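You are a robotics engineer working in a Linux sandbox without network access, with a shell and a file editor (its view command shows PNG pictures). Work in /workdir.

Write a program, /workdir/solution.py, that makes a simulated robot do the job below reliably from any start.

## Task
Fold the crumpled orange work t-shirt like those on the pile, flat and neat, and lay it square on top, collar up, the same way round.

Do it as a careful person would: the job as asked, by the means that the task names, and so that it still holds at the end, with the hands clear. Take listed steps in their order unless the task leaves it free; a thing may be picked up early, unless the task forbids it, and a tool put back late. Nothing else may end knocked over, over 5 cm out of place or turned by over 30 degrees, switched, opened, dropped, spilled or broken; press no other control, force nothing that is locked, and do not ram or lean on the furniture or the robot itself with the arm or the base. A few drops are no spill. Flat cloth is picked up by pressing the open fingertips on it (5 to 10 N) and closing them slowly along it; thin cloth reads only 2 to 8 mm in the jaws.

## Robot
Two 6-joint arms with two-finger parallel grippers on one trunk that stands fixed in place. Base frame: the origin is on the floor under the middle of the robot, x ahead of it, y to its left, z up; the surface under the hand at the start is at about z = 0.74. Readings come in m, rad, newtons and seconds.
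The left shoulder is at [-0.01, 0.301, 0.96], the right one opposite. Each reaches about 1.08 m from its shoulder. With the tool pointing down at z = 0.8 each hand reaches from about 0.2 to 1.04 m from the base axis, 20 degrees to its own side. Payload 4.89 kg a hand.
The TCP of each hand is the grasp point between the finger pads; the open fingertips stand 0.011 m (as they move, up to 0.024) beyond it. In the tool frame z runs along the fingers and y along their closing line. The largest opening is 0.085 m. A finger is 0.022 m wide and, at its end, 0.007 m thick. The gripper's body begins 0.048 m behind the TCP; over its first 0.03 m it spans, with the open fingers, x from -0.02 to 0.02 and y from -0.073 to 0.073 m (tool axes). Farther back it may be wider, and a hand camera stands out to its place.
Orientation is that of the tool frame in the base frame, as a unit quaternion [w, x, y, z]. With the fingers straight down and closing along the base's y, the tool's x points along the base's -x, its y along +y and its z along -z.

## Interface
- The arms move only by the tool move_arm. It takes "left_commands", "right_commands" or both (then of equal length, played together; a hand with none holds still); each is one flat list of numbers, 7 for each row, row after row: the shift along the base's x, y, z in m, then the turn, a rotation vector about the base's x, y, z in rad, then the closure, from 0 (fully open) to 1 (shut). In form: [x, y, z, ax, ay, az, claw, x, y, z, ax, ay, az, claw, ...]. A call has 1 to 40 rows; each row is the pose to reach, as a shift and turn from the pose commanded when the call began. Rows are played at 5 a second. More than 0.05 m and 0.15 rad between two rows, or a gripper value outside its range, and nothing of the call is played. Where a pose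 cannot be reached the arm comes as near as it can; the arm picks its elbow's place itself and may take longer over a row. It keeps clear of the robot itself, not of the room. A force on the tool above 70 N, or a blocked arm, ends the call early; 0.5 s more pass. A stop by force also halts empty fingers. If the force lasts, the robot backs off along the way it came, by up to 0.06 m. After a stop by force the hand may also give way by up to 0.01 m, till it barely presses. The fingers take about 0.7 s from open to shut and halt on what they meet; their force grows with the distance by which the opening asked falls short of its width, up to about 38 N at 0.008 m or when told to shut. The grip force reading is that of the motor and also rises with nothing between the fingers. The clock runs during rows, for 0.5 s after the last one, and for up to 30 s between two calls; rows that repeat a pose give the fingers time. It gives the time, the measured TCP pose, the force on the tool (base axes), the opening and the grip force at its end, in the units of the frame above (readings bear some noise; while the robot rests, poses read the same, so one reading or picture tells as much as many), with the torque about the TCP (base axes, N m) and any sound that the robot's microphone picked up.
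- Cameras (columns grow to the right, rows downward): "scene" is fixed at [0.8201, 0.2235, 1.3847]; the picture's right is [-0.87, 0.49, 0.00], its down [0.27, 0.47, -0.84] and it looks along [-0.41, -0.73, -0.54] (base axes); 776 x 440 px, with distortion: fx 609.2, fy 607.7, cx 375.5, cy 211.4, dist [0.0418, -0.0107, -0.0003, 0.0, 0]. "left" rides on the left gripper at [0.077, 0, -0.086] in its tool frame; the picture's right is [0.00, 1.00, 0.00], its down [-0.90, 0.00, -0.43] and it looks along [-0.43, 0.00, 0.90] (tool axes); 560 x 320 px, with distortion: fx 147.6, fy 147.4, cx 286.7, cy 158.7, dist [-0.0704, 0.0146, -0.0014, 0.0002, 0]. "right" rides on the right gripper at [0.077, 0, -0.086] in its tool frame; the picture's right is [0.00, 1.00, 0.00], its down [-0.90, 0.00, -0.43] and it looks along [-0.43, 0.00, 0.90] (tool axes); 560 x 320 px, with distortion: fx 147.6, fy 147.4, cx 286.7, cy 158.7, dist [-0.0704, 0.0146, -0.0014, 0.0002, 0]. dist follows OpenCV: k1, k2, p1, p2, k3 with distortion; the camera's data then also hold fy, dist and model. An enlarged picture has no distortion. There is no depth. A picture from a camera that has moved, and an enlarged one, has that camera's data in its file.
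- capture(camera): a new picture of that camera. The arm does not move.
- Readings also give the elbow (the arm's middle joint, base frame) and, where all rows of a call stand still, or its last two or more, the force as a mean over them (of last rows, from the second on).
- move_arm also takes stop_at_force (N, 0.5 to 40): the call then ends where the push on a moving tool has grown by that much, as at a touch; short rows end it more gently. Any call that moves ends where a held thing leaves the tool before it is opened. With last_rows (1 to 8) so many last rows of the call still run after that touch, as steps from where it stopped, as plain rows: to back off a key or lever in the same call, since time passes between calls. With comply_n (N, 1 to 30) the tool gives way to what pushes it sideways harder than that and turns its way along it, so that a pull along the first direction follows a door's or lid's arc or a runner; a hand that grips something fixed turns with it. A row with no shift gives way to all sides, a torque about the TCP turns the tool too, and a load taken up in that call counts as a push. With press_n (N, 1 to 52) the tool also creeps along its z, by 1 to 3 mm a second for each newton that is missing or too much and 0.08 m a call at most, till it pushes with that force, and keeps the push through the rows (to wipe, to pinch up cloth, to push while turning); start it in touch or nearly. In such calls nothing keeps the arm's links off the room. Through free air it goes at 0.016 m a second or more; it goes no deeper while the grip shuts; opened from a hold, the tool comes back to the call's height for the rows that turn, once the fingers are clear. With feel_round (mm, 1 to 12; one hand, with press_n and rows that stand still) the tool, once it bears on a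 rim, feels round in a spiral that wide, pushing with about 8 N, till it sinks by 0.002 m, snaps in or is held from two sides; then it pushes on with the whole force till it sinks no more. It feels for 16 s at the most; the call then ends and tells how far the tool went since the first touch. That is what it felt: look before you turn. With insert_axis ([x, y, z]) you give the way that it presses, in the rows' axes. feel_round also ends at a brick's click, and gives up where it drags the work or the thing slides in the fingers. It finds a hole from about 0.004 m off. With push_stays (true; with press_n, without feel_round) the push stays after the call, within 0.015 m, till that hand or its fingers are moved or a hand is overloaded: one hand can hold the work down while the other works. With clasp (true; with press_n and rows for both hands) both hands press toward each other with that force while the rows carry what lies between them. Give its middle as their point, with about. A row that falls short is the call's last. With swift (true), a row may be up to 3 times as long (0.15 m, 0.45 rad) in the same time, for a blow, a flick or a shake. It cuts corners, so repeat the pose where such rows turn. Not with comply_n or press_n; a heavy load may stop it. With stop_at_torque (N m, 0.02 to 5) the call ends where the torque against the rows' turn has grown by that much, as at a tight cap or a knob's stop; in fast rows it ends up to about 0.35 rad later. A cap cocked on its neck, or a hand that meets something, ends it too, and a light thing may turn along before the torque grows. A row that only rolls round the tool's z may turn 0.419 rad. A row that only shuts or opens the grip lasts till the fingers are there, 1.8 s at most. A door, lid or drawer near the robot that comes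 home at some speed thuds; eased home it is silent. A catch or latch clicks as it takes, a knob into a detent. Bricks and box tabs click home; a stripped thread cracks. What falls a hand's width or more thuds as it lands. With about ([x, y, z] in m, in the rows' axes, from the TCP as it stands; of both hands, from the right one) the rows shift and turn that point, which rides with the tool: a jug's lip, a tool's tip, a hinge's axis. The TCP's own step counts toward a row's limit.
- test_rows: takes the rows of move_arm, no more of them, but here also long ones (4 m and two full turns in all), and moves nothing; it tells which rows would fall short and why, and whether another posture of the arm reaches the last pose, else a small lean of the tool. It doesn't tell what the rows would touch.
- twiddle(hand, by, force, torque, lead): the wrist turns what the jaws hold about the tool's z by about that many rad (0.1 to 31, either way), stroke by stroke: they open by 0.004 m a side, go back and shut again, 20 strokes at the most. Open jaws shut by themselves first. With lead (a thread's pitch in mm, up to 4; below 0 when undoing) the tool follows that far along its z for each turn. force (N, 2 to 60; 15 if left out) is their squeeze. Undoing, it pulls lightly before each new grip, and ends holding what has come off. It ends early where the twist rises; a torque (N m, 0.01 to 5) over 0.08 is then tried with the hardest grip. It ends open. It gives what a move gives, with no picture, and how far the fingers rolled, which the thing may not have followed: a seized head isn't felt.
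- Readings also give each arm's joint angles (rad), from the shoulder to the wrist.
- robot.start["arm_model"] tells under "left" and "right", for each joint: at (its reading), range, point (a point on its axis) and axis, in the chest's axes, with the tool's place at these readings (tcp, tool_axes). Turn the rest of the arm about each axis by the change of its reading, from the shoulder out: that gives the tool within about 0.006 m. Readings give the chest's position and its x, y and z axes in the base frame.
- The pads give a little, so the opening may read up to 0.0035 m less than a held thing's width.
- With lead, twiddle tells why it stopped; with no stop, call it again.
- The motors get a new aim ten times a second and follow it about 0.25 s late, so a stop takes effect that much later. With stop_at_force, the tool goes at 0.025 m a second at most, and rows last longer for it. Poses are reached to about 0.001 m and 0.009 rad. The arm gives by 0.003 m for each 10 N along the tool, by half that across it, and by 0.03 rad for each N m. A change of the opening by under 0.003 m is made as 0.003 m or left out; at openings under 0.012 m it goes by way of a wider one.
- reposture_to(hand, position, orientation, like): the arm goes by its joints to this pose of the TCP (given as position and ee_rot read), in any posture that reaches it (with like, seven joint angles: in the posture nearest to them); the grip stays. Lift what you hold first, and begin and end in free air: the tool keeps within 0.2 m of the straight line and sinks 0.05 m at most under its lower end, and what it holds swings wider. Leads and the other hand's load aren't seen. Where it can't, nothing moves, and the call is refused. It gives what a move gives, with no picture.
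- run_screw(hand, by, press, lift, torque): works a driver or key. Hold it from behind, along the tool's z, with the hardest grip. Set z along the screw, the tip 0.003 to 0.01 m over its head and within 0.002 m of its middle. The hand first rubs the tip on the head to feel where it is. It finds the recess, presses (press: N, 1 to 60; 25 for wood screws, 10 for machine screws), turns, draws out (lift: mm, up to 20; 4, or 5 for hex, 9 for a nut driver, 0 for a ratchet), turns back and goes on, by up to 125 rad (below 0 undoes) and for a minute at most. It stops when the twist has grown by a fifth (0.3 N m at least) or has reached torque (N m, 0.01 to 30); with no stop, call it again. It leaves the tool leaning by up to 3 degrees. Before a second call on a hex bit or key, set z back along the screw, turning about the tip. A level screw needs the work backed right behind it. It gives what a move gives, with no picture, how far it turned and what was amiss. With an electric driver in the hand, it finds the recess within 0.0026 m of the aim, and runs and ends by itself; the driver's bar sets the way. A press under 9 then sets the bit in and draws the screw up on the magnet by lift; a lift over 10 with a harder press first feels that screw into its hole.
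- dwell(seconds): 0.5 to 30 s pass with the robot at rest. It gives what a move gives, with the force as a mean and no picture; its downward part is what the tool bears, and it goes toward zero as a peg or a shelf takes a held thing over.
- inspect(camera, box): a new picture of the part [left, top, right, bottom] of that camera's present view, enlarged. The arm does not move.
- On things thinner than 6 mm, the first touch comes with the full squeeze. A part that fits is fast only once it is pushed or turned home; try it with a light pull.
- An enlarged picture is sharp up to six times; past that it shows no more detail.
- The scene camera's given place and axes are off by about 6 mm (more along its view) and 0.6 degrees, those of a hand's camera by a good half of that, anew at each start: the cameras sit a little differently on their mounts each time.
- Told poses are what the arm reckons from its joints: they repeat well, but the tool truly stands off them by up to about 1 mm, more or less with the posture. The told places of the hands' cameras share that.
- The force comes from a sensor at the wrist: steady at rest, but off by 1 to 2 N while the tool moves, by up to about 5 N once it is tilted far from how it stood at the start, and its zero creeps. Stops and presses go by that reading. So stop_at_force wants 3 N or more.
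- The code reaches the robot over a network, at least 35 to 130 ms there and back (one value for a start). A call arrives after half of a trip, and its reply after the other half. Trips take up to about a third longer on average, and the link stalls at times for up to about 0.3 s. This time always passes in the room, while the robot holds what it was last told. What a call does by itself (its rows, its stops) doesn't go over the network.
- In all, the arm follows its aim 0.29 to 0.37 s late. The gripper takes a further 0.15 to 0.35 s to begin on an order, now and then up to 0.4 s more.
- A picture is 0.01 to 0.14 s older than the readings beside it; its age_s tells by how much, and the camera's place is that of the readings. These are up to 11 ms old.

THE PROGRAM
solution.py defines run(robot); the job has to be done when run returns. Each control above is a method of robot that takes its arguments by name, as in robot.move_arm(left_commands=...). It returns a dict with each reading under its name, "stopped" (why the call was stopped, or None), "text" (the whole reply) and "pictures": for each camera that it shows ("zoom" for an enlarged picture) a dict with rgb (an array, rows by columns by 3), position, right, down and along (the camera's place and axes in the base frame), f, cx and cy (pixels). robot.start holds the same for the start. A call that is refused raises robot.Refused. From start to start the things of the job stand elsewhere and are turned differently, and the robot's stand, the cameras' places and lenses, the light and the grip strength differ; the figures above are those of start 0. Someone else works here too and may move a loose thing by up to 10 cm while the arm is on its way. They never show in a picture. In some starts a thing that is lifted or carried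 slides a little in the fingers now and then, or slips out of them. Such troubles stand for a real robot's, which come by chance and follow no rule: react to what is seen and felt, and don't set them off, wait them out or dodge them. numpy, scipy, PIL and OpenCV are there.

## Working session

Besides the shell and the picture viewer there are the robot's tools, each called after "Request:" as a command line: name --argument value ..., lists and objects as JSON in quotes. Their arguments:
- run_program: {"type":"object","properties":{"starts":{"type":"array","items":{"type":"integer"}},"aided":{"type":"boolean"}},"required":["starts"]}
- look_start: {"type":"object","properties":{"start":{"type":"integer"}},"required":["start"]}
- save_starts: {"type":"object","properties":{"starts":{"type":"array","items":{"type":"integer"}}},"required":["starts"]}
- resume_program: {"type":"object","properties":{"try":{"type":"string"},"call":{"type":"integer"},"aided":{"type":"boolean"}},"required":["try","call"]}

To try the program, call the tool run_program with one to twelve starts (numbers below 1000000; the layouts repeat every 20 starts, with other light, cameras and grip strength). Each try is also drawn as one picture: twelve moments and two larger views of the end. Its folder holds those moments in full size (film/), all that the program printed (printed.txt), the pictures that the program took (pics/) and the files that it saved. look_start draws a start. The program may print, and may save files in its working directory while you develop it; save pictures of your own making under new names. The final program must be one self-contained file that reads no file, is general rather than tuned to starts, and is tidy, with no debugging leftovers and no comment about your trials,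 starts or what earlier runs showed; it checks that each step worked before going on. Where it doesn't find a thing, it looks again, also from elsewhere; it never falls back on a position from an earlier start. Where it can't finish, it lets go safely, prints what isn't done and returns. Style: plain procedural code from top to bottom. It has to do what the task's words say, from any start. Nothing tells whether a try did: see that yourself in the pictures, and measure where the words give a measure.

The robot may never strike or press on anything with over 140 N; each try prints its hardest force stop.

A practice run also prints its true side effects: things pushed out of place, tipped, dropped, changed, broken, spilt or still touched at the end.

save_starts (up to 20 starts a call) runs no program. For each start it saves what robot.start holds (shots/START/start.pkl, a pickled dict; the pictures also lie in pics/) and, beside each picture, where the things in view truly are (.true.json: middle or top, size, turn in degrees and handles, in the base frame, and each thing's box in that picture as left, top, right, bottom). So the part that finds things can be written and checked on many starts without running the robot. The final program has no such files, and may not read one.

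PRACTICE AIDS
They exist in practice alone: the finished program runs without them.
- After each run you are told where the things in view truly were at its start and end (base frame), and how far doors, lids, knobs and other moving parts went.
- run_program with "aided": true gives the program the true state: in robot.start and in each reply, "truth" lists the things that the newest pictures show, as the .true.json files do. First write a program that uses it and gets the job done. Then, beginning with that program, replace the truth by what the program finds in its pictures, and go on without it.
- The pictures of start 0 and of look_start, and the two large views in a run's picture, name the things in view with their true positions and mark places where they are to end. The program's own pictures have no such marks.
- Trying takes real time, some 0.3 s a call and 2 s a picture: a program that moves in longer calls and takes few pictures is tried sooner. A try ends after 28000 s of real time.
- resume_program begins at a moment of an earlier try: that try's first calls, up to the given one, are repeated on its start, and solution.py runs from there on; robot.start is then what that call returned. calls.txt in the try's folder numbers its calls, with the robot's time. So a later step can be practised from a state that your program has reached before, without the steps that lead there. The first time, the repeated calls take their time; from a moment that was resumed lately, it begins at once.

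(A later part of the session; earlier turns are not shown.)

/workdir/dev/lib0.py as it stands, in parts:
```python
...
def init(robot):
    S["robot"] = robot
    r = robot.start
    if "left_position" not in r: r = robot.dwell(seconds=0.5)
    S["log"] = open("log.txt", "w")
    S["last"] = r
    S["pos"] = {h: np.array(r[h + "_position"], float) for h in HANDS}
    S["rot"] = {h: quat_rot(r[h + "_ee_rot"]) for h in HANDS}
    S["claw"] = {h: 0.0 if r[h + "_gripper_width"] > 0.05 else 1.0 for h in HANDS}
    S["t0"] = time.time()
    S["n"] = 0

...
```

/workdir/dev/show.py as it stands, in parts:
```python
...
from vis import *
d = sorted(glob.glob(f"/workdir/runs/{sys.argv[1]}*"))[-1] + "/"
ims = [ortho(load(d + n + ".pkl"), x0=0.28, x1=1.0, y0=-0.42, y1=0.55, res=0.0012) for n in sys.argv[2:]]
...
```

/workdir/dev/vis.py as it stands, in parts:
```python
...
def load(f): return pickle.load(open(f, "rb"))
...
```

View /workdir/pics/o1.png

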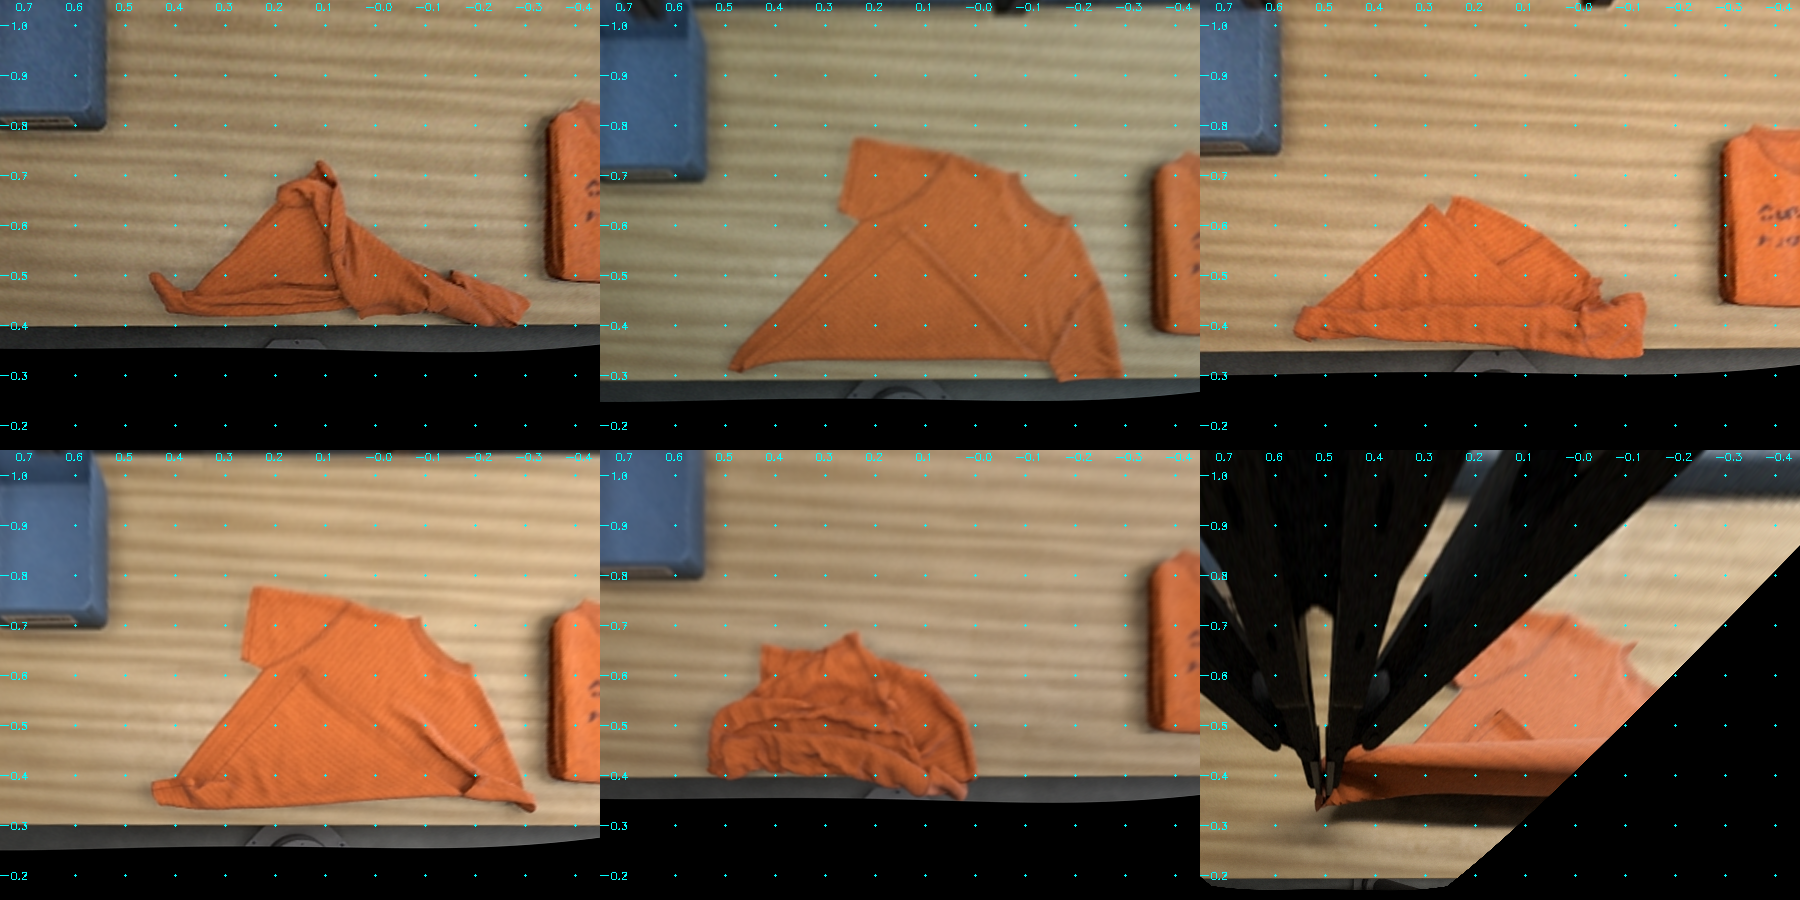

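```bash
cd /workdir/dev; cp see.py see_old.py; cat > see.py <<'E'

# ---------------------------------------------------------------- seeing

RES = 0.002
X_TOP, Y_LEFT, ROWS, COLS = 1.3, 1.3, 600, 1300


def spin(a):
    return np.array([[np.cos(a), -np.sin(a)], [np.sin(a), np.cos(a)]])


def place(pose, uv):
    return np.asarray(uv, float) @ spin(pose[2]).T + pose[:2]


def unplace(pose, xy):
    return (np.asarray(xy, float) - pose[:2]) @ spin(pose[2])


def project(pic, points):
    d = np.asarray(points, float) - pic["position"]
    depth = np.maximum(d @ pic["along"], 1e-3)
    x, y = d @ pic["right"] / depth, d @ pic["down"] / depth
    r2 = x * x + y * y
    ok = (depth > 0.01) & (r2 < 6)
    if "dist" in pic:
        k1, k2, p1, p2, k3 = pic["dist"]
        r2 = np.minimum(r2, 6)
        g = 1 + k1 * r2 + k2 * r2 ** 2 + k3 * r2 ** 3
        x, y = x * g + 2 * p1 * x * y + p2 * (r2 + 2 * x * x), y * g + p1 * (r2 + 2 * y * y) + 2 * p2 * x * y
    return np.where(ok, pic["f"] * x + pic["cx"], -999), np.where(ok, pic.get("fy", pic["f"]) * y + pic["cy"], -999)


def to_cell(xy):
    xy = np.asarray(xy, float)
    return np.stack([(Y_LEFT - xy[..., 1]) / RES, (X_TOP - xy[..., 0]) / RES], -1)


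def to_world(cell):
    cell = np.asarray(cell, float)
    return np.stack([X_TOP - cell[..., 1] * RES, Y_LEFT - cell[..., 0] * RES], -1)


GRID = to_world(np.stack(np.meshgrid(np.arange(COLS), np.arange(ROWS)), -1))


def top_view(pic, z):
    """The picture as a map of the level z, seen from straight above."""
    u, v = project(pic, np.dstack([GRID, np.full((ROWS, COLS), z)]))
    return cv2.remap(np.ascontiguousarray(pic["rgb"]), u.astype(np.float32), v.astype(np.float32), cv2.INTER_LINEAR).astype(np.float32)


def orange(view):
    """Where the map shows orange cloth; the edge is put half way between its colour and that of the wood."""
    r, g, b = cv2.split(cv2.GaussianBlur(view, (0, 0), 0.8) + 1)
    red = (r - g) / (r + g)
    sure = (red > 0.24) & (r > 2 * b) & (r > 30)
    near = cv2.dilate(sure.astype(np.uint8), np.ones((9, 9), np.uint8)) > 0
    around = (cv2.dilate(sure.astype(np.uint8), np.ones((41, 41), np.uint8)) > 0) & ~near & (r > 60) & (r > b)
    if sure.sum() < 200 or around.sum() < 200:
        return sure
    return near & (r > 30) & (red > min(0.26, (np.median(red[sure]) + np.median(red[around])) / 2))


def blobs(mask, least=0.004):
    """Outlines of the mask's patches in the base frame, the largest first."""
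    mask = cv2.morphologyEx(mask.astype(np.uint8), cv2.MORPH_CLOSE, np.ones((3, 3), np.uint8))
    found = [to_world(c[:, 0]) for c in cv2.findContours(mask, cv2.RETR_EXTERNAL, cv2.CHAIN_APPROX_NONE)[0]]
    return sorted([c for c in found if area(c) > least], key=lambda c: -area(c))


def area(ring):
    return cv2.contourArea(np.asarray(ring, np.float32))


def fill(ring):
    return cv2.fillPoly(np.zeros((ROWS, COLS), np.uint8), [np.round(to_cell(ring)).astype(np.int32)], 1) > 0


def resample(ring, step):
    ring = np.vstack([ring, ring[:1]])
    s = np.r_[0, np.cumsum(np.linalg.norm(np.diff(ring, axis=0), axis=1))]
    t = np.arange(0, s[-1], step)
    return np.c_[np.interp(t, s, ring[:, 0]), np.interp(t, s, ring[:, 1])]


def outward(ring):
    d = np.roll(ring, -1, 0) - np.roll(ring, 1, 0)
    turn = np.sum(ring[:, 0] * np.roll(ring[:, 1], -1) - ring[:, 1] * np.roll(ring[:, 0], -1))
    return np.sign(turn) * np.c_[d[:, 1], -d[:, 0]] / np.maximum(np.linalg.norm(d, axis=1), 1e-9)[:, None]


# The shirt's cut: u runs across it from the middle, v from the hem to the collar.
HALF_CUT = [(0.24, 0), (0.24, 0.39), (0.287, 0.382), (0.358, 0.51), (0.195, 0.612), (0.084, 0.662), (0.069, 0.678), (0.04, 0.661)]
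STEP = 0.007
CUT = resample(np.array(HALF_CUT + [(0, 0.655)] + [(-u, v) for u, v in HALF_CUT[::-1]]), STEP)
CUT_OUT = outward(CUT)
CUT_WORTH = np.where(CUT[:, 1] > 0.65, 3.0, np.where(CUT[:, 1] > 0.375, 1.0, 0.6))
KNOTS = np.array([(u, v) for u in np.arange(-0.36, 0.37, 0.12) for v in np.arange(0, 0.73, 0.12) if abs(u) < 0.3 or 0.3 < v < 0.65])


def bends(uv):
    """The ways in which the cloth may give at these points of the cut, each at its usual size."""
    uv = np.atleast_2d(uv)
    bumps = np.exp(-np.sum((uv[:, None] - KNOTS) ** 2, -1) / (2 * 0.11 ** 2))
    return np.c_[0.008 * bumps, 0.03 * uv[:, 0], 0.03 * (uv[:, 1] - 0.35)]


CUT_BENDS = bends(CUT)


def on_table(fit, uv):
    """Where a point of the cut lies."""
    return place(fit["pose"], uv + (bends(uv) @ fit["bend"]).reshape(np.shape(uv)))


def snug(pose, pts, normals):
    """Lays the cut, slightly bent, along an outline, and scores how much of it is met."""
    count = CUT_BENDS.shape[1]
    bend = np.zeros((count, 2))
    for width in np.repeat([0.03, 0.02, 0.014, 0.01, 0.007], 3):
        q, qn = unplace(pose, pts), normals @ spin(pose[2])
        cut = CUT + CUT_BENDS @ bend
        out = outward(cut)
        i = cKDTree(np.c_[cut, 0.02 * out]).query(np.c_[q, 0.02 * qn])[1]
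        n, gap = out[i], q - cut[i]
        off = np.sum(gap * n, 1)
        dist = np.hypot(off, np.maximum(0, np.linalg.norm(gap, axis=1) - STEP))
        met = np.exp(-0.5 * (dist / width) ** 2) * np.clip(np.sum(qn * n, 1), 0, 1) ** 4
        w = met * CUT_WORTH[i] / (0.004 + 0.6 * width) ** 2
        J = np.c_[n, q[:, 0] * n[:, 1] - q[:, 1] * n[:, 0], CUT_BENDS[i] * n[:, :1], CUT_BENDS[i] * n[:, 1:]]
        stiff = np.r_[1e3, 1e3, 1e2, np.ones(2 * count)]
        step = np.linalg.solve(J.T @ (J * w[:, None]) + np.diag(stiff), J.T @ (w * off) - np.r_[0, 0, 0, bend.T.ravel()])
        pose = np.r_[place(pose, step[:2]), pose[2] + step[2]]
        bend = bend + step[3:].reshape(2, -1).T
    dist, j = cKDTree(cut).query(q)
    beyond = (np.sum((q - cut[j]) * out[j], 1) > 0) * np.clip(dist / 0.03 - 0.5, 0, 1)
    score = STEP * np.sum(met * CUT_WORTH[i] - beyond) - 0.008 * np.sum(bend ** 2)
    shown = cKDTree(np.c_[q, 0.012 * qn]).query(np.c_[cut, 0.012 * out])[0] < 0.012
    return {"pose": pose, "bend": bend, "score": score, "shown": shown}


def fit_shirt(ring):
    """The place of the cut that explains most of an outline: its edges vote, and the best guesses are refined."""
    pts = resample(ring, STEP)
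    normals, middle, cell = outward(pts), pts.mean(0), 0.012
    guesses = []
    for a in np.radians(np.arange(0, 360, 6)):
        i, j = np.nonzero(normals @ spin(a) @ CUT_OUT.T > 0.93)
        shift = pts[i] - middle - (CUT[j] - [0, 0.35]) @ spin(a).T
        votes = np.histogram2d(*shift.T, bins=60, range=[[-30 * cell, 30 * cell]] * 2, weights=CUT_WORTH[j])[0]
        votes = cv2.GaussianBlur(votes, (0, 0), 1.3)
        at = np.unravel_index(votes.argmax(), votes.shape)
        guesses.append((votes.max(), np.r_[middle + (np.array(at) - 29.5) * cell - spin(a) @ [0, 0.35], a]))
    fits = [snug(pose, pts, normals) for _, pose in sorted(guesses, key=lambda g: -g[0])[:20]]
    return max(fits, key=lambda f: f["score"])


def shown(fit, u_from, u_to, v_from, v_to):
    """The share of this stretch of the cut's edge that the outline shows."""
    u, v = CUT.T
    return fit["shown"][(u >= min(u_from, u_to)) & (u <= max(u_from, u_to)) & (v >= v_from) & (v <= v_to)].mean()


def print_area(view, chest):
    """The area of dark lettering within an outline."""
    inside = cv2.erode(chest.astype(np.uint8), np.ones((7, 7), np.uint8)) > 0
    if inside.sum() < 100:
        return 0.0
    r, _, b = (view[inside] + 1).T
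    return RES ** 2 * np.sum((r < 0.85 * np.median(r)) & (b / r > 1.5 * np.median(b / r)))
E
cat > t_fit.py <<'E'
import numpy as np, cv2, pickle, sys, time
from scipy.spatial import cKDTree
exec(open('/workdir/dev/see.py').read())
out=[]
for f in sys.argv[1:]:
    pic=pickle.load(open('/workdir/runs/'+f+'.pkl','rb'))
    v=top_view(pic,0.745); bl=blobs(orange(v))
    bl=[b for b in bl if b.mean(0)[1]>-0.3]
    t=time.time(); fit=fit_shirt(bl[0]); t=time.time()-t
    im=v.astype(np.uint8).copy()
    I=lambda p: np.round(to_cell(p)).astype(np.int32)
    cv2.polylines(im,[I(bl[0])],True,(0,255,0))
    for p,s in zip(I(on_table(fit,CUT)),fit['shown']): cv2.circle(im,tuple(map(int,p)),1,(0,0,255) if s else (255,255,255),-1)
    pr=print_area(v,fill(bl[0])&fill(on_table(fit,np.array([(-0.12,0.4),(0.12,0.4),(0.12,0.56),(-0.12,0.56)]))))
    im=im[130:530,350:880].copy(); cv2.putText(im,f"{f} {fit['score']:.2f} b {np.sum(fit['bend']**2):.0f} pr {pr*1e4:.1f} A {area(bl[0]):.3f} t{t:.1f}",(5,15),0,0.5,(255,255,255)); out.append(im)
while len(out)%3: out.append(out[0]*0)
cv2.imwrite('/workdir/pics/o1.png',np.vstack([np.hstack(out[i:i+3]) for i in range(0,len(out),3)])[...,::-1])
E
python3 t_fit.py 008_start11/az 008_start11/bz 008_start11/cz 006_start11/bz 007_start11/bz 005_start2/l5 005_start14/l5 005_start16/l5 005_start17/l5
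```

```text
(no output)
```

View /workdir/pics/o1.png

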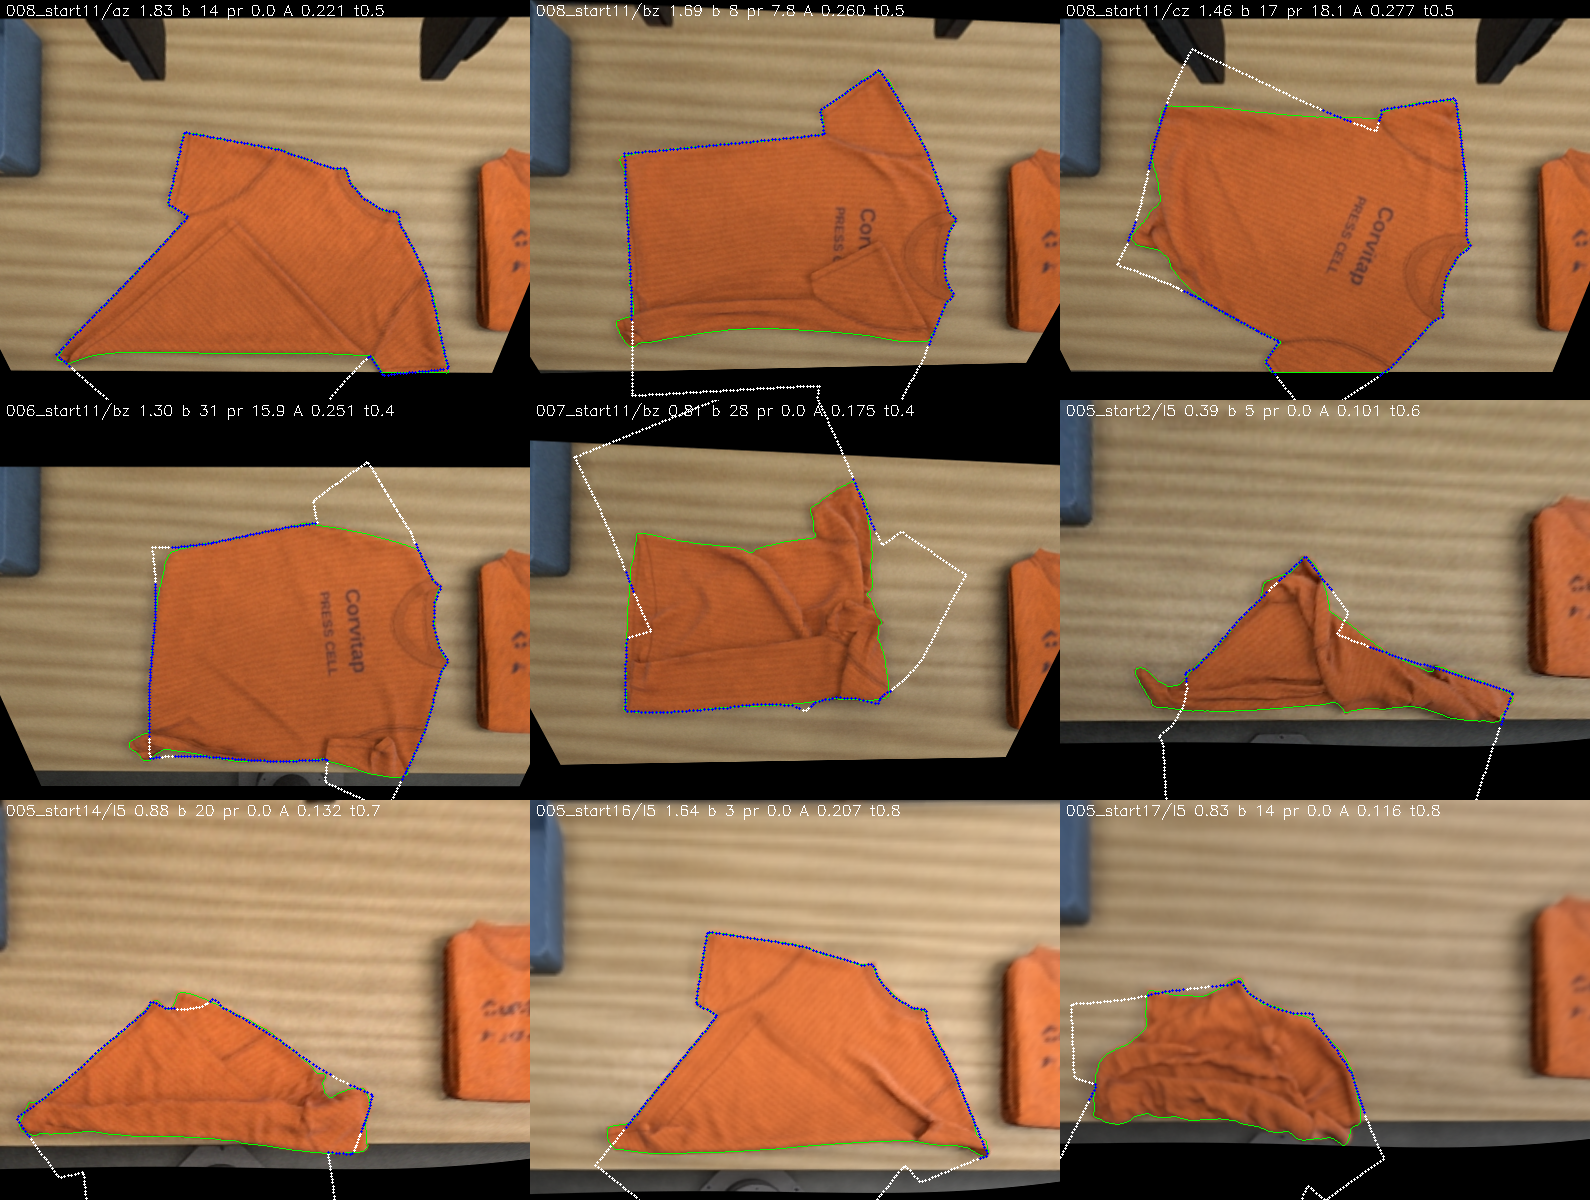

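```bash
cd /workdir/dev; cat > head.py <<'E'
"""Spreads a crumpled t-shirt, folds it and lays it on the pile."""
import re
import time, pickle  # DEV

import cv2
import numpy as np
from scipy.spatial import cKDTree
from scipy.spatial.transform import Rotation

HANDS = ("left", "right")
SIDE = {"left": 1, "right": -1}
OTHER = {"left": "right", "right": "left"}
ARM_BASE = {"left": np.array([0.06, 0.42]), "right": np.array([0.06, -0.42])}
TABLE = 0.74

# What the program knows: the robot, its last reply, the commanded poses and what has been seen of the room.
S = {}
E
cat > devlog.py <<'E'


def log(*a):  # DEV
    print(*[np.round(x, 3).tolist() if isinstance(x, (np.ndarray, np.floating, float)) else x for x in a], file=S["log"], flush=True)  # DEV
def truth(r=None):  # DEV
    t = [x for x in (r or S["last"]).get("truth", []) if "work" in x["name"]]  # DEV
    return t[0] if t else None  # DEV
def status(tag):  # DEV
    r = S["last"]  # DEV
    log(f"[{tag}] real {time.time()-S['t0']:.0f} call {S['calls']} clk {r['clock']} stop {r['stopped']}", *[f"| {h[0]} {r[h+'_position']} F{r[h+'_ft_force']} w{r[h+'_gripper_width']} g{r[h+'_finger_force']}" for h in HANDS])  # DEV
def keep(name, p):  # DEV
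    S["n"] += 1  # DEV
    pickle.dump(p, open(f"p{S['n']:02d}_{name}.pkl", "wb"))  # DEV
    return p  # DEV
def shot(cam, name):  # DEV
    return keep(name, S["robot"].capture(camera=cam)["pictures"][cam])  # DEV
class Counted:  # DEV
    def __init__(self, robot): self.robot, self.start, self.Refused = robot, robot.start, robot.Refused  # DEV
    def __getattr__(self, name):  # DEV
        S["calls"] += 1  # DEV
        return getattr(self.robot, name)  # DEV
E
cat > move.py <<'E'

# ---------------------------------------------------------------- moving

def begin(robot):
    S.update(log=open("log.txt", "w"), t0=time.time(), n=0, calls=0); robot = Counted(robot)  # DEV
    S.update(robot=robot, last=robot.dwell(seconds=0.5), pos={}, rot={}, claw={})
    for h in HANDS:
        adopt_pose(h)
        S["claw"][h] = float(np.clip(1 - S["last"][h + "_gripper_width"] / 0.085, 0, 1))
        if S["claw"][h] > 0.85: S["claw"][h] = 1.0  # DEV


def adopt_pose(h):
    w, x, y, z = S["last"][h + "_ee_rot"]
    S["pos"][h], S["rot"][h] = np.array(S["last"][h + "_position"], float), Rotation.from_quat([x, y, z, w])


def tool(yaw=0.0, tilt=0.0, toward=0.0):
    """Fingers down and turned by yaw, then leaned by tilt so that they point toward an azimuth (degrees)."""
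    a = np.radians(toward)
    lean = Rotation.from_rotvec(np.radians(tilt) * np.array([np.sin(a), -np.cos(a), 0]))
    return lean * Rotation.from_euler("z", yaw, degrees=True) * Rotation.from_quat([0, 1, 0, 0])


def strain(h, pos, rot):
    """By how much the wrist is too far from its shoulder, or too near it, for this pose."""
    along = rot.apply([0, 0, 1])
    wrist = np.asarray(pos) - 0.242 * along
    d = wrist[:2] - ARM_BASE[h]
    r = max(np.linalg.norm(d), 0.14)
    a = np.arctan2(d[1], d[0]) + SIDE[h] * np.arcsin(0.134 / r)
    link = np.cross(along, [-np.sin(a), np.cos(a), 0])
    link /= max(np.linalg.norm(link), 1e-6)
    span = np.hypot(np.sqrt(r * r - 0.134 ** 2) - 0.1 * (link[0] * np.cos(a) + link[1] * np.sin(a)), wrist[2] - 0.1 * link[2] - 0.96)
    return max(0, span - 0.795, 0.34 - np.hypot(r, max(0, wrist[2] - 1.15)))


def aim(h, pos, yaw, claw=None):
    """A waypoint at pos with the fingers as nearly straight down as the arm's reach allows."""
    d = np.asarray(pos)[:2] - ARM_BASE[h]
    tilts = range(0, 91, 3) if np.linalg.norm(d) > 0.4 else range(0, -46, -3)
    rots = [tool(yaw, t, np.degrees(np.arctan2(d[1], d[0]))) for t in tilts]
    return np.array(pos, float), min(rots, key=lambda rot: strain(h, pos, rot)), claw


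def play(paths, **options):
    """Plays a list of (position, rotation, closure) for each hand; a row that falls short is passed over."""
    count, done = len(next(iter(paths.values()))), 0
    while done < count:
        rows = {h: path[done:done + 40] for h, path in paths.items()}
        commands = {h + "_commands": [float(v) for pos, rot, claw in rows[h] for v in (*(pos - S["pos"][h]), *(rot * S["rot"][h].inv()).as_rotvec(), claw)] for h in rows}
        reply = S["last"] = S["robot"].move_arm(**commands, **options)
        short = [re.search(r"row (\d+)", str(reply[key])) for key in reply if "out of reach" in key]
        for key in reply:  # DEV
            if "reach" in key or "sound" in key: log("    !", key, reply[key], [np.round(reply[h + "_position"], 3).tolist() for h in paths])  # DEV
        done = min([done + 40, count] + [done + max(1, int(m.group(1))) for m in short if m])
        for h, path in paths.items():
            S["pos"][h], S["rot"][h], S["claw"][h] = path[done - 1]
            if short or reply["stopped"] or "press_n" in options:
                adopt_pose(h)
        if reply["stopped"]:
            return False
        if short and done < count:
            paths = route({h: path[done:] for h, path in paths.items()})
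            count, done = len(next(iter(paths.values()))), 0
    return not short


def route(goals, step=0.048):
    """Rows along waypoints (position, rotation, closure), equally many for each hand; None keeps a value."""
    here = {h: (S["pos"][h], S["rot"][h], S["claw"][h]) for h in goals}
    paths = {h: [] for h in goals}
    for k in range(max(len(way) for way in goals.values())):
        there, turn, count = {}, {}, 1
        for h, way in goals.items():
            asked = (list(way[k] if k < len(way) else ()) + [None] * 3)[:3]
            there[h] = [old if new is None else new for old, new in zip(here[h], asked)]
            there[h][0] = np.array(there[h][0], float)
            turn[h] = (there[h][1] * here[h][1].inv()).as_rotvec()
            count = max(count, int(np.ceil(max(np.linalg.norm(there[h][0] - here[h][0]) / step, np.linalg.norm(turn[h]) / 0.14) - 1e-6)))
        for h in goals:
            (p0, r0, c0), (p1, _, c1) = here[h], there[h]
            paths[h] += [(p0 + (p1 - p0) * f, Rotation.from_rotvec(turn[h] * f) * r0, float(np.clip(c0 + (c1 - c0) * f, 0, 1))) for f in np.arange(1, count + 1) / count]
        here = there
    return paths


def go(goals, step=0.048, **options):
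    return play(route(goals, step), **options)


def raised(h, z):
    """A waypoint straight above the hand, at least at the height z."""
    return (np.r_[S["pos"][h][:2], max(z, S["pos"][h][2])],)


def holds(h):
    return S["last"][h + "_gripper_width"] > 0.0012


def let_go(hands, claw=0.4):
    go({h: [(None, None, claw), ()] for h in hands})


def fingertips(claw):
    """How far the fingertips stand beyond the TCP at this closure."""
    s = (0.0425 * (1 - claw) - 0.0048) / 0.05715
    return 0.024 - 0.05715 * (1 - np.sqrt(1 - s * s))


def pinch_pose(h, xy, yaw):
    """The reachable pose nearest to the wanted yaw in which both fingertips meet the table together."""
    options = [(abs(more) + 0.6 * abs(tilt), tool(yaw + more, tilt, yaw + more), yaw + more) for more in range(-90, 91, 15) for tilt in range(-45, 46, 5)]
    return min(options, key=lambda o: o[0] + 5000 * strain(h, np.r_[xy, TABLE + 0.05] - 0.024 * o[1].apply([0, 0, 1]), o[1]))[1:]


def pinch(spots, claw=0.55, level=TABLE):
    """Presses the parted fingertips on the cloth at each hand's (xy, rotation) and closes them slowly."""
    def over(h, up):
        xy, rot = spots[h]
        return np.r_[xy, level + up + 0.011 * abs(rot.apply([1, 0, 0])[2])] - fingertips(claw) * rot.apply([0, 0, 1])

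    go({h: [raised(h, 0.92), (over(h, 0.13) - 0.03 * rot.apply([0, 0, 1]) * [1, 1, 0], rot, claw), (over(h, 0.04),)] for h, (_, rot) in spots.items()})
    go({h: [(over(h, 0.006),)] for h in spots}, step=0.02)
    status("pre")  # DEV
    play({h: [(S["pos"][h], S["rot"][h], c) for c in [claw, *np.linspace(claw, 1, 6), 1.0]] for h in spots}, press_n=7)
    status("pinched")  # DEV
    return all(holds(h) for h in spots)


def take_line(a, b, claw=0.55, level=TABLE):
    """Pinches a with the left hand and b with the right, closing across the line between them."""
    turn = np.degrees(np.arctan2(*(a - b)[::-1])) - 90
    poses = {h: pinch_pose(h, p, turn - 90 * SIDE[h]) for h, p in zip(HANDS, (a, b))}
    log("take", a, b, turn, [poses[h][1] for h in HANDS])  # DEV
    pinch({h: (p, poses[h][0]) for h, p in zip(HANDS, (a, b))}, claw, level)
    return {"middle": (a + b) / 2, "turn": turn, "length": np.linalg.norm(a - b), "yaw": {h: poses[h][1] - turn for h in HANDS}}


def carry(line, stations, step=0.048):
    """Moves the held line through stations of (x, y, height, turn in degrees, added length)."""
    ways = {h: [] for h in HANDS}
    for x, y, z, turn, more in stations:
        for h in HANDS:
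            xy = [x, y] + spin(np.radians(turn)) @ [0, SIDE[h] * (line["length"] + more) / 2]
            ways[h].append(aim(h, np.r_[xy, z], line["yaw"][h] + turn, 1.0))
    go(ways, step)
    return all(holds(h) for h in HANDS)


def between(a, b, count):
    return list(np.linspace(a, b, count + 1)[1:])


def lay(line, drop, x_from, x_to, y, level=TABLE, taut=0.01):
    """Lifts the held cloth till it hangs free, then draws it from x_from to x_to while it sinks onto the level."""
    high = level + drop + 0.035
    low = np.array([*line["middle"], TABLE + 0.12, line["turn"], 0])
    up = np.array([np.clip(x_from, 0.5, 0.75), y, high + 0.03, 0, taut])
    first = np.array([x_from, y, high, 0, taut])
    carry(line, [low] + between(low, up, 4) + between(up, first + [0, 0, 0.02, 0, 0], 2) + [first] * 3)
    status("hanging"); shot("scene", "hang")  # DEV
    last = np.array([x_to - 0.025 * np.sign(x_to - x_from), y, level + 0.045, 0, taut])
    held = carry(line, between(first, last, 5) + [(x_to, y, level + 0.034, 0, 0)] * 2)
    status("down")  # DEV
    let_go(HANDS)
    return held
E
cat > e7.py <<'E'

def look(name, x, y, z=1.27, half=(0.4, 0.5)):
    h = "left" if y > 0.05 else "right"
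    o = OTHER[h]
    go({h: [raised(h, 0.9), aim(h, [x + 0.02, y, z], 0, 0.0), ()], o: [raised(o, 0.9), ([0.42, SIDE[o] * 0.62, 1.15], tool())]})
    pic = S["robot"].capture(camera=h)["pictures"][h]
    u, v = project(pic, [[x + i * half[0], y + j * half[1], TABLE] for i in (-1, 1) for j in (-1, 1)])
    box = [int(max(0, u.min())), int(max(0, v.min())), int(min(559, u.max())), int(min(319, v.max()))]
    pic = keep(name, S["robot"].inspect(camera=h, box=box)["pictures"]["zoom"])
    status(name)
    view = top_view(pic, TABLE + 0.005)
    ring = [b for b in blobs(orange(view)) if b.mean(0)[1] > -0.3][0]
    fit = fit_shirt(ring)
    fit["print"] = print_area(view, fill(ring) & fill(on_table(fit, np.array([(-0.12, 0.4), (0.12, 0.4), (0.12, 0.56), (-0.12, 0.56)]))))
    log("fit", fit["pose"], fit["score"], fit["print"] * 1e4, area(ring))
    return fit, ring

def left_first(a, b):
    return (a, b) if a[1] > b[1] else (b, a)

def run(robot):
    begin(robot)
    yw, xa = 0.09, 0.43
    for k in range(2):
        fit, ring = look("a", 0.62, yw)
        s = max((-1, 1), key=lambda s: shown(fit, s * 0.23, s * 0.25, 0, 0.38))
        if fit["print"] > 3e-4 and k: break
        line = take_line(*left_first(on_table(fit, np.array([s * 0.225, 0.025])), on_table(fit, np.array([s * 0.185, 0.598]))))
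        lay(line, 0.56, 0.34, 0.92, yw)
    else:
        fit, ring = look("b", 0.62, yw)
    s = max((-1, 1), key=lambda s: shown(fit, s * 0.23, s * 0.25, 0, 0.38))
    line = take_line(*left_first(on_table(fit, np.array([s * 0.143, 0.015])), on_table(fit, np.array([s * 0.143, 0.618]))))
    lay(line, 0.50, xa + 0.52, xa, yw)
    fit, ring = look("c", 0.62, yw)
    s = -s
    line = take_line(*left_first(on_table(fit, np.array([s * 0.143, 0.015])), on_table(fit, np.array([s * 0.143, 0.618]))))
    W = 0.286
    back = spin(np.radians(line["turn"])) @ [-1, 0]
    st = lambda d, z, more=0.01: (*(line["middle"] + back * d), TABLE + 0.024 + z, line["turn"], more)
    carry(line, [st(W * (1 - np.cos(a)) + 0.005, 0.97 * W * np.sin(a)) for a in np.radians([10, 25, 45, 65, 85, 85, 85])])
    status("up"); shot("scene", "hang")
    carry(line, [st(W - 0.04, 0.245), st(0.12, 0.125), st(0.025, 0.025), st(0, 0.01, 0), st(0, 0.01, 0)], step=0.03)
    let_go(HANDS)
    fit2, ring = look("d", 0.6, yw, 1.2)
    (cx, cy), (w, l), ang = cv2.minAreaRect(ring.astype(np.float32))
    log("strip", cx, cy, w, l, ang)
    pose = fit["pose"]
    q = unplace(pose, ring)
    v = q[:, 1].max() - 0.372
    band = q[np.abs(q[:, 1] - v) < 0.01]
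    a, b = place(pose, [band[:, 0].min() + 0.015, v]), place(pose, [band[:, 0].max() - 0.015, v])
    line = take_line(a, b)
    lay(line, 0.372, 0.43 + 0.38, 0.43, 0.05, taut=0.004)
    look("e", 0.6, 0.05, 1.15, (0.3, 0.3))
E
cat > /workdir/dev/mk.sh <<'E'
#!/bin/bash
cd /workdir/dev; cat head.py devlog.py see.py move.py "$@" > ../solution.py; python3 -c "import ast;ast.parse(open('/workdir/solution.py').read())"
E
chmod +x mk.sh; ./mk.sh e7.py
```

```text
(no output)
```

Request:
resume_program --try "runs/005_start11" --call 25 --aided true

```text
start 11: the program did not end by itself; ended at 40464 s after 44144 calls; force stops 0; side effects: none; picture: runs/009_start11/film.png
truly, at the start (base frame, m): orange work t-shirt middle [0.579, -0.058, 0.781], its own corners (two of the hem, then the upper outer ends) [[0.441, -0.021, 0.742], [0.578, -0.039, 0.741], [0.497, -0.139, 0.743], [0.506, 0.018, 0.741]], the middle of its top edge [0.719, -0.06, 0.749], 13% lying open; folded orange t-shirt middle [0.57, -0.474, 0.769], turned -89.0 degrees; folded orange t-shirt middle [0.576, -0.482, 0.749], turned -91.0 degrees
truly, at the end (base frame, m): orange work t-shirt middle [0.603, 0.059, 0.745], its own corners (two of the hem, then the upper outer ends) [[0.73, 0.427, 0.742], [0.564, 0.409, 0.749], [0.653, -0.147, 0.75], [0.894, -0.107, 0.741]], the middle of its top edge [0.539, -0.24, 0.742], 67% lying open
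```

```bash
cd /workdir/runs/009_start11; ls -la | head -20; head -c 5000 log.txt; echo ....; tail -n 5 log.txt; tail -n 3 calls.txt | cut -c1-300; du -sh .
```

```text
total 15444
drwxr-xr-x  4 agent agent    4096 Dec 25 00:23 .
drwxr-xr-x 17 agent agent    4096 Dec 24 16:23 ..
-rw-r--r--  1 agent agent 1081264 Jan  1  1970 calls.txt
drwxr-xr-x  2 agent agent    4096 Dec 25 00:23 film
-rw-r--r--  1 agent agent  972373 Jan  1  1970 film.png
-rw-r--r--  1 agent agent 8484500 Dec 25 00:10 log.txt
-rw-r--r--  1 agent agent  534760 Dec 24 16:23 p01_a.pkl
-rw-r--r--  1 agent agent 1024948 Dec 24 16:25 p02_hang.pkl
-rw-r--r--  1 agent agent  534760 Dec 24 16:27 p03_a.pkl
-rw-r--r--  1 agent agent 1024948 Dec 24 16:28 p04_hang.pkl
-rw-r--r--  1 agent agent  534760 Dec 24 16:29 p05_b.pkl
-rw-r--r--  1 agent agent 1024948 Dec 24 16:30 p06_hang.pkl
-rw-r--r--  1 agent agent  534760 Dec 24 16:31 p07_c.pkl
drwxr-xr-x  2 agent agent    4096 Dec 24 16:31 pics
-rw-r--r--  1 agent agent       0 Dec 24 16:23 printed.txt
-rw-r--r--  1 agent agent   20087 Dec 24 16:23 solution.py
[a] real 5 call 4 clk 67.7 stop None | l [0.6399, 0.09, 1.2698] F[0.0, 0.2, 0.2] w0.0851 g0.0 | r [0.4197, -0.6201, 1.1503] F[0.4, -0.1, -0.4] w0.0851 g0.0
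fit [0.162, 0.314, 3.986] 1.87 0.0 0.226
take [0.331, 0.471] [0.724, 0.057] 43.522 [np.float64(-46.47841771390205), np.float64(133.52158228609795)]
[pre] real 15 call 6 clk 74.5 stop None | l [0.3372, 0.4638, 0.7709] F[0.0, 0.4, 1.0] w0.0389 g0.0 | r [0.7241, 0.0564, 0.7685] F[-0.2, 0.0, 0.7] w0.0385 g0.0
[pinched] real 53 call 7 clk 78.0 stop None | l [0.3369, 0.4661, 0.7679] F[1.2, 0.7, 6.6] w0.003 g23.6 | r [0.7252, 0.0571, 0.7662] F[-0.1, 0.4, 7.0] w0.0037 g31.6
[hanging] real 125 call 8 clk 84.0 stop None | l [0.3389, 0.3802, 1.3321] F[0.0, -0.2, -0.5] w0.0022 g23.5 | r [0.3389, -0.2008, 1.3306] F[-1.1, 0.5, -1.0] w0.0037 g31.1
[down] real 195 call 10 clk 89.3 stop None | l [0.9186, 0.3751, 0.7718] F[-0.1, 0.1, 0.5] w0.0022 g23.1 | r [0.9196, -0.196, 0.7714] F[-1.4, 0.0, 3.1] w0.0033 g30.2
[a] real 218 call 14 clk 95.7 stop None | l [0.6386, 0.0896, 1.2678] F[0.2, -0.1, 0.3] w0.0851 g0.1 | r [0.419, -0.6201, 1.1459] F[0.3, -0.7, 0.0] w0.0507 g0.2
fit [0.691, 0.376, 3.179] 1.749 0.0 0.285
take [0.91, 0.36] [0.904, -0.206] -0.601 [np.float64(-90.60132224389918), np.float64(89.39867775610082)]
[pre] real 226 call 16 clk 102.1 stop None | l [0.9095, 0.3595, 0.7664] F[-0.2, 0.2, 0.7] w0.0389 g0.2 | r [0.904, -0.2068, 0.7653] F[-0.6, 0.0, 3.8] w0.0381 g0.3
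[pinched] real 272 call 17 clk 111.0 stop None | l [0.9097, 0.3594, 0.7668] F[-0.6, -1.5, 7.1] w0.0041 g28.2 | r [0.904, -0.2066, 0.7666] F[-2.0, -0.3, 6.9] w0.0085 g4.6
[hanging] real 300 call 18 clk 116.8 stop None | l [0.339, 0.3786, 1.3308] F[-0.1, -0.4, -0.4] w0.0041 g28.6 | r [0.3392, -0.1985, 1.3305] F[-0.2, 0.0, -0.4] w0.0048 g31.4
[down] real 327 call 20 clk 122.0 stop None | l [0.9196, 0.3734, 0.7701] F[-0.2, -0.4, 1.3] w0.0041 g27.8 | r [0.9193, -0.1935, 0.7695] F[-1.0, -0.3, 1.8] w0.0048 g31.4
[b] real 343 call 24 clk 128.6 stop None | l [0.6394, 0.0906, 1.2656] F[-0.1, 0.0, 0.2] w0.0851 g0.1 | r [0.4194, -0.6196, 1.1451] F[0.1, -0.7, -0.5] w0.0514 g0.1
fit [0.694, 0.391, 3.197] 1.783 0.0 0.283
take [0.833, 0.381] [0.888, -0.207] 5.348 [np.float64(-84.6522093690327), np.float64(95.3477906309673)]
[pre] real 350 call 26 clk 136.1 stop None | l [0.8325, 0.3807, 0.7658] F[0.0, 0.1, 2.8] w0.0381 g0.3 | r [0.8872, -0.2069, 0.7648] F[-0.7, 0.1, 2.4] w0.0385 g0.6
[pinched] real 387 call 27 clk 144.2 stop None | l [0.8326, 0.3803, 0.7667] F[-1.1, 0.1, 8.3] w0.0041 g27.2 | r [0.8878, -0.2065, 0.766] F[-0.8, 0.3, 7.1] w0.0041 g6.1
[hanging] real 416 call 28 clk 150.4 stop None | l [0.9499, 0.3915, 1.2707] F[0.7, -0.8, -1.5] w0.0041 g26.7 | r [0.9496, -0.2106, 1.2716] F[-0.3, 0.0, -1.1] w0.0041 g5.2
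[down] real 457 call 30 clk 155.2 stop None | l [0.4298, 0.3859, 0.7709] F[1.1, 0.0, 2.5] w0.0041 g26.4 | r [0.43, -0.2055, 0.7713] F[0.2, 0.0, 2.5] w0.0044 g6.5
[c] real 495 call 34 clk 161.0 stop None | l [0.6399, 0.0908, 1.2664] F[0.3, 0.1, 0.4] w0.0829 g0.0 | r [0.4199, -0.621, 1.1463] F[0.1, -0.2, -0.4] w0.0507 g0.0
fit [0.5, 0.411, 3.194] 1.68 0.0 0.233
take [0.35, 0.387] [0.384, -0.202] 3.234 [np.float64(-86.76625027850508), np.float64(93.23374972149492)]
[pre] real 500 call 36 clk 167.3 stop None | l [0.3511, 0.3772, 0.7669] F[-0.1, 0.2, 0.6] w0.0385 g0.1 | r [0.383, -0.203, 0.7643] F[-1.3, -0.3, 0.6] w0.0396 g0.1
[pinched] real 503 call 37 clk 170.2 stop None | l [0.3509, 0.3784, 0.7664] F[0.3, -2.1, 7.2] w0.0 g25.9 | r [0.3831, -0.2027, 0.7638] F[-2.4, -1.1, 8.0] w0.0 g28.2
    ! left hand out of reach, approached as far as the arm can row 14 (row 14: the arm would meet the robot's body; short by 0.015 m and 0.087 rad) [[0.156, 0.382, 1.019], [0.176, -0.22, 1.023]]
    ! left hand out of reach, approached as far as the arm can row 1 (row 1: the arm would meet the robot's body; short by 0.017 m and 0.105 rad) [[0.156, 0.382, 1.019], [0.166, -0.219, 1.027]]
    ! left hand out of reach, approached as far as the arm can row 1 (row 1: the arm would meet the robot's body; short by 0.018 m and 0.105 rad) [[0.156, 0.382, 1.019], [0.161, -0.22, 1.029]]
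    ! left hand out of reach, approached as far as the arm can row 1 (row 1: the arm would meet the robot's body; short by 0.018 m and 0.105 rad) [[0.156, 0.382, 1.019], [0.159, -0.22, 1.029]]
    ! left hand out of reach, approached as far as the arm can row 1 (row 1: the arm would meet the robot's body; short by 0.018 m and 0.105 rad) [[0.156, 0.382, 1.019], [0.158, -0.22, 1.03]]
    ! left hand out of reach, approached as far as the arm can row 1 (row 1: the arm would meet the robot's body; short by 0.018 m and 0.105 rad) [[0.156, 0.382, 1.019], [0.157, -0.22, 1.03]]
    ! left hand out of reach, approached as far as the arm can row 1 (row 1: the arm would meet the robot's body; short by 0.018 m and 0.105 rad) [[0.156, 0.382, 1.019], [0.157, -0.219, 1.031]]
    ! left hand out of reach, approached as far as the arm can row 1 (row 1: the arm would meet th....
    ! left hand out of reach, approached as far as the arm can row 1 (row 1: the arm would meet the robot's body; short by 0.018 m and 0.105 rad) [[0.156, 0.382, 1.019], [0.156, -0.22, 1.03]]
    ! left hand out of reach, approached as far as the arm can row 1 (row 1: the arm would meet the robot's body; short by 0.018 m and 0.105 rad) [[0.156, 0.382, 1.019], [0.156, -0.22, 1.03]]
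    ! left hand out of reach, approached as far as the arm can row 1 (row 1: the arm would meet the robot's body; short by 0.018 m and 0.105 rad) [[0.156, 0.382, 1.019], [0.156, -0.22, 1.03]]
    ! left hand out of reach, approached as far as the arm can row 1 (row 1: the arm would meet the robot's body; short by 0.018 m and 0.105 rad) [[0.156, 0.382, 1.019], [0.158, -0.22, 1.03]]
    ! left hand out of reach, approached as far as the arm can row 1 (row 1: the arm would meet the robot's body; short by 0.018 m and 0.105 rad) [[0.156, 0.382, 1.019], [0.156, -0.22, 1.03]]
44167 40462.5 s move_arm
44168 40463.4 s move_arm
44169 40464.3 s move_arm
22M	.
```

```bash
cd /workdir/dev; python3 t_fit.py 009_start11/p01_a 009_start11/p03_a 009_start11/p05_b 009_start11/p07_c; python3 - <<'E'
import sys; sys.path.insert(0,'/workdir/dev')
from vis import *
a=cv2.imread('/workdir/pics/o1.png')
h=[cv2.resize(load(f'/workdir/runs/009_start11/p0{i}_hang.pkl')['rgb'],(530,300))[...,::-1] for i in (2,4,6)]
cv2.imwrite('/workdir/pics/o1.png',np.vstack([a,np.hstack(h)]))
E
```

```text
(no output)
```

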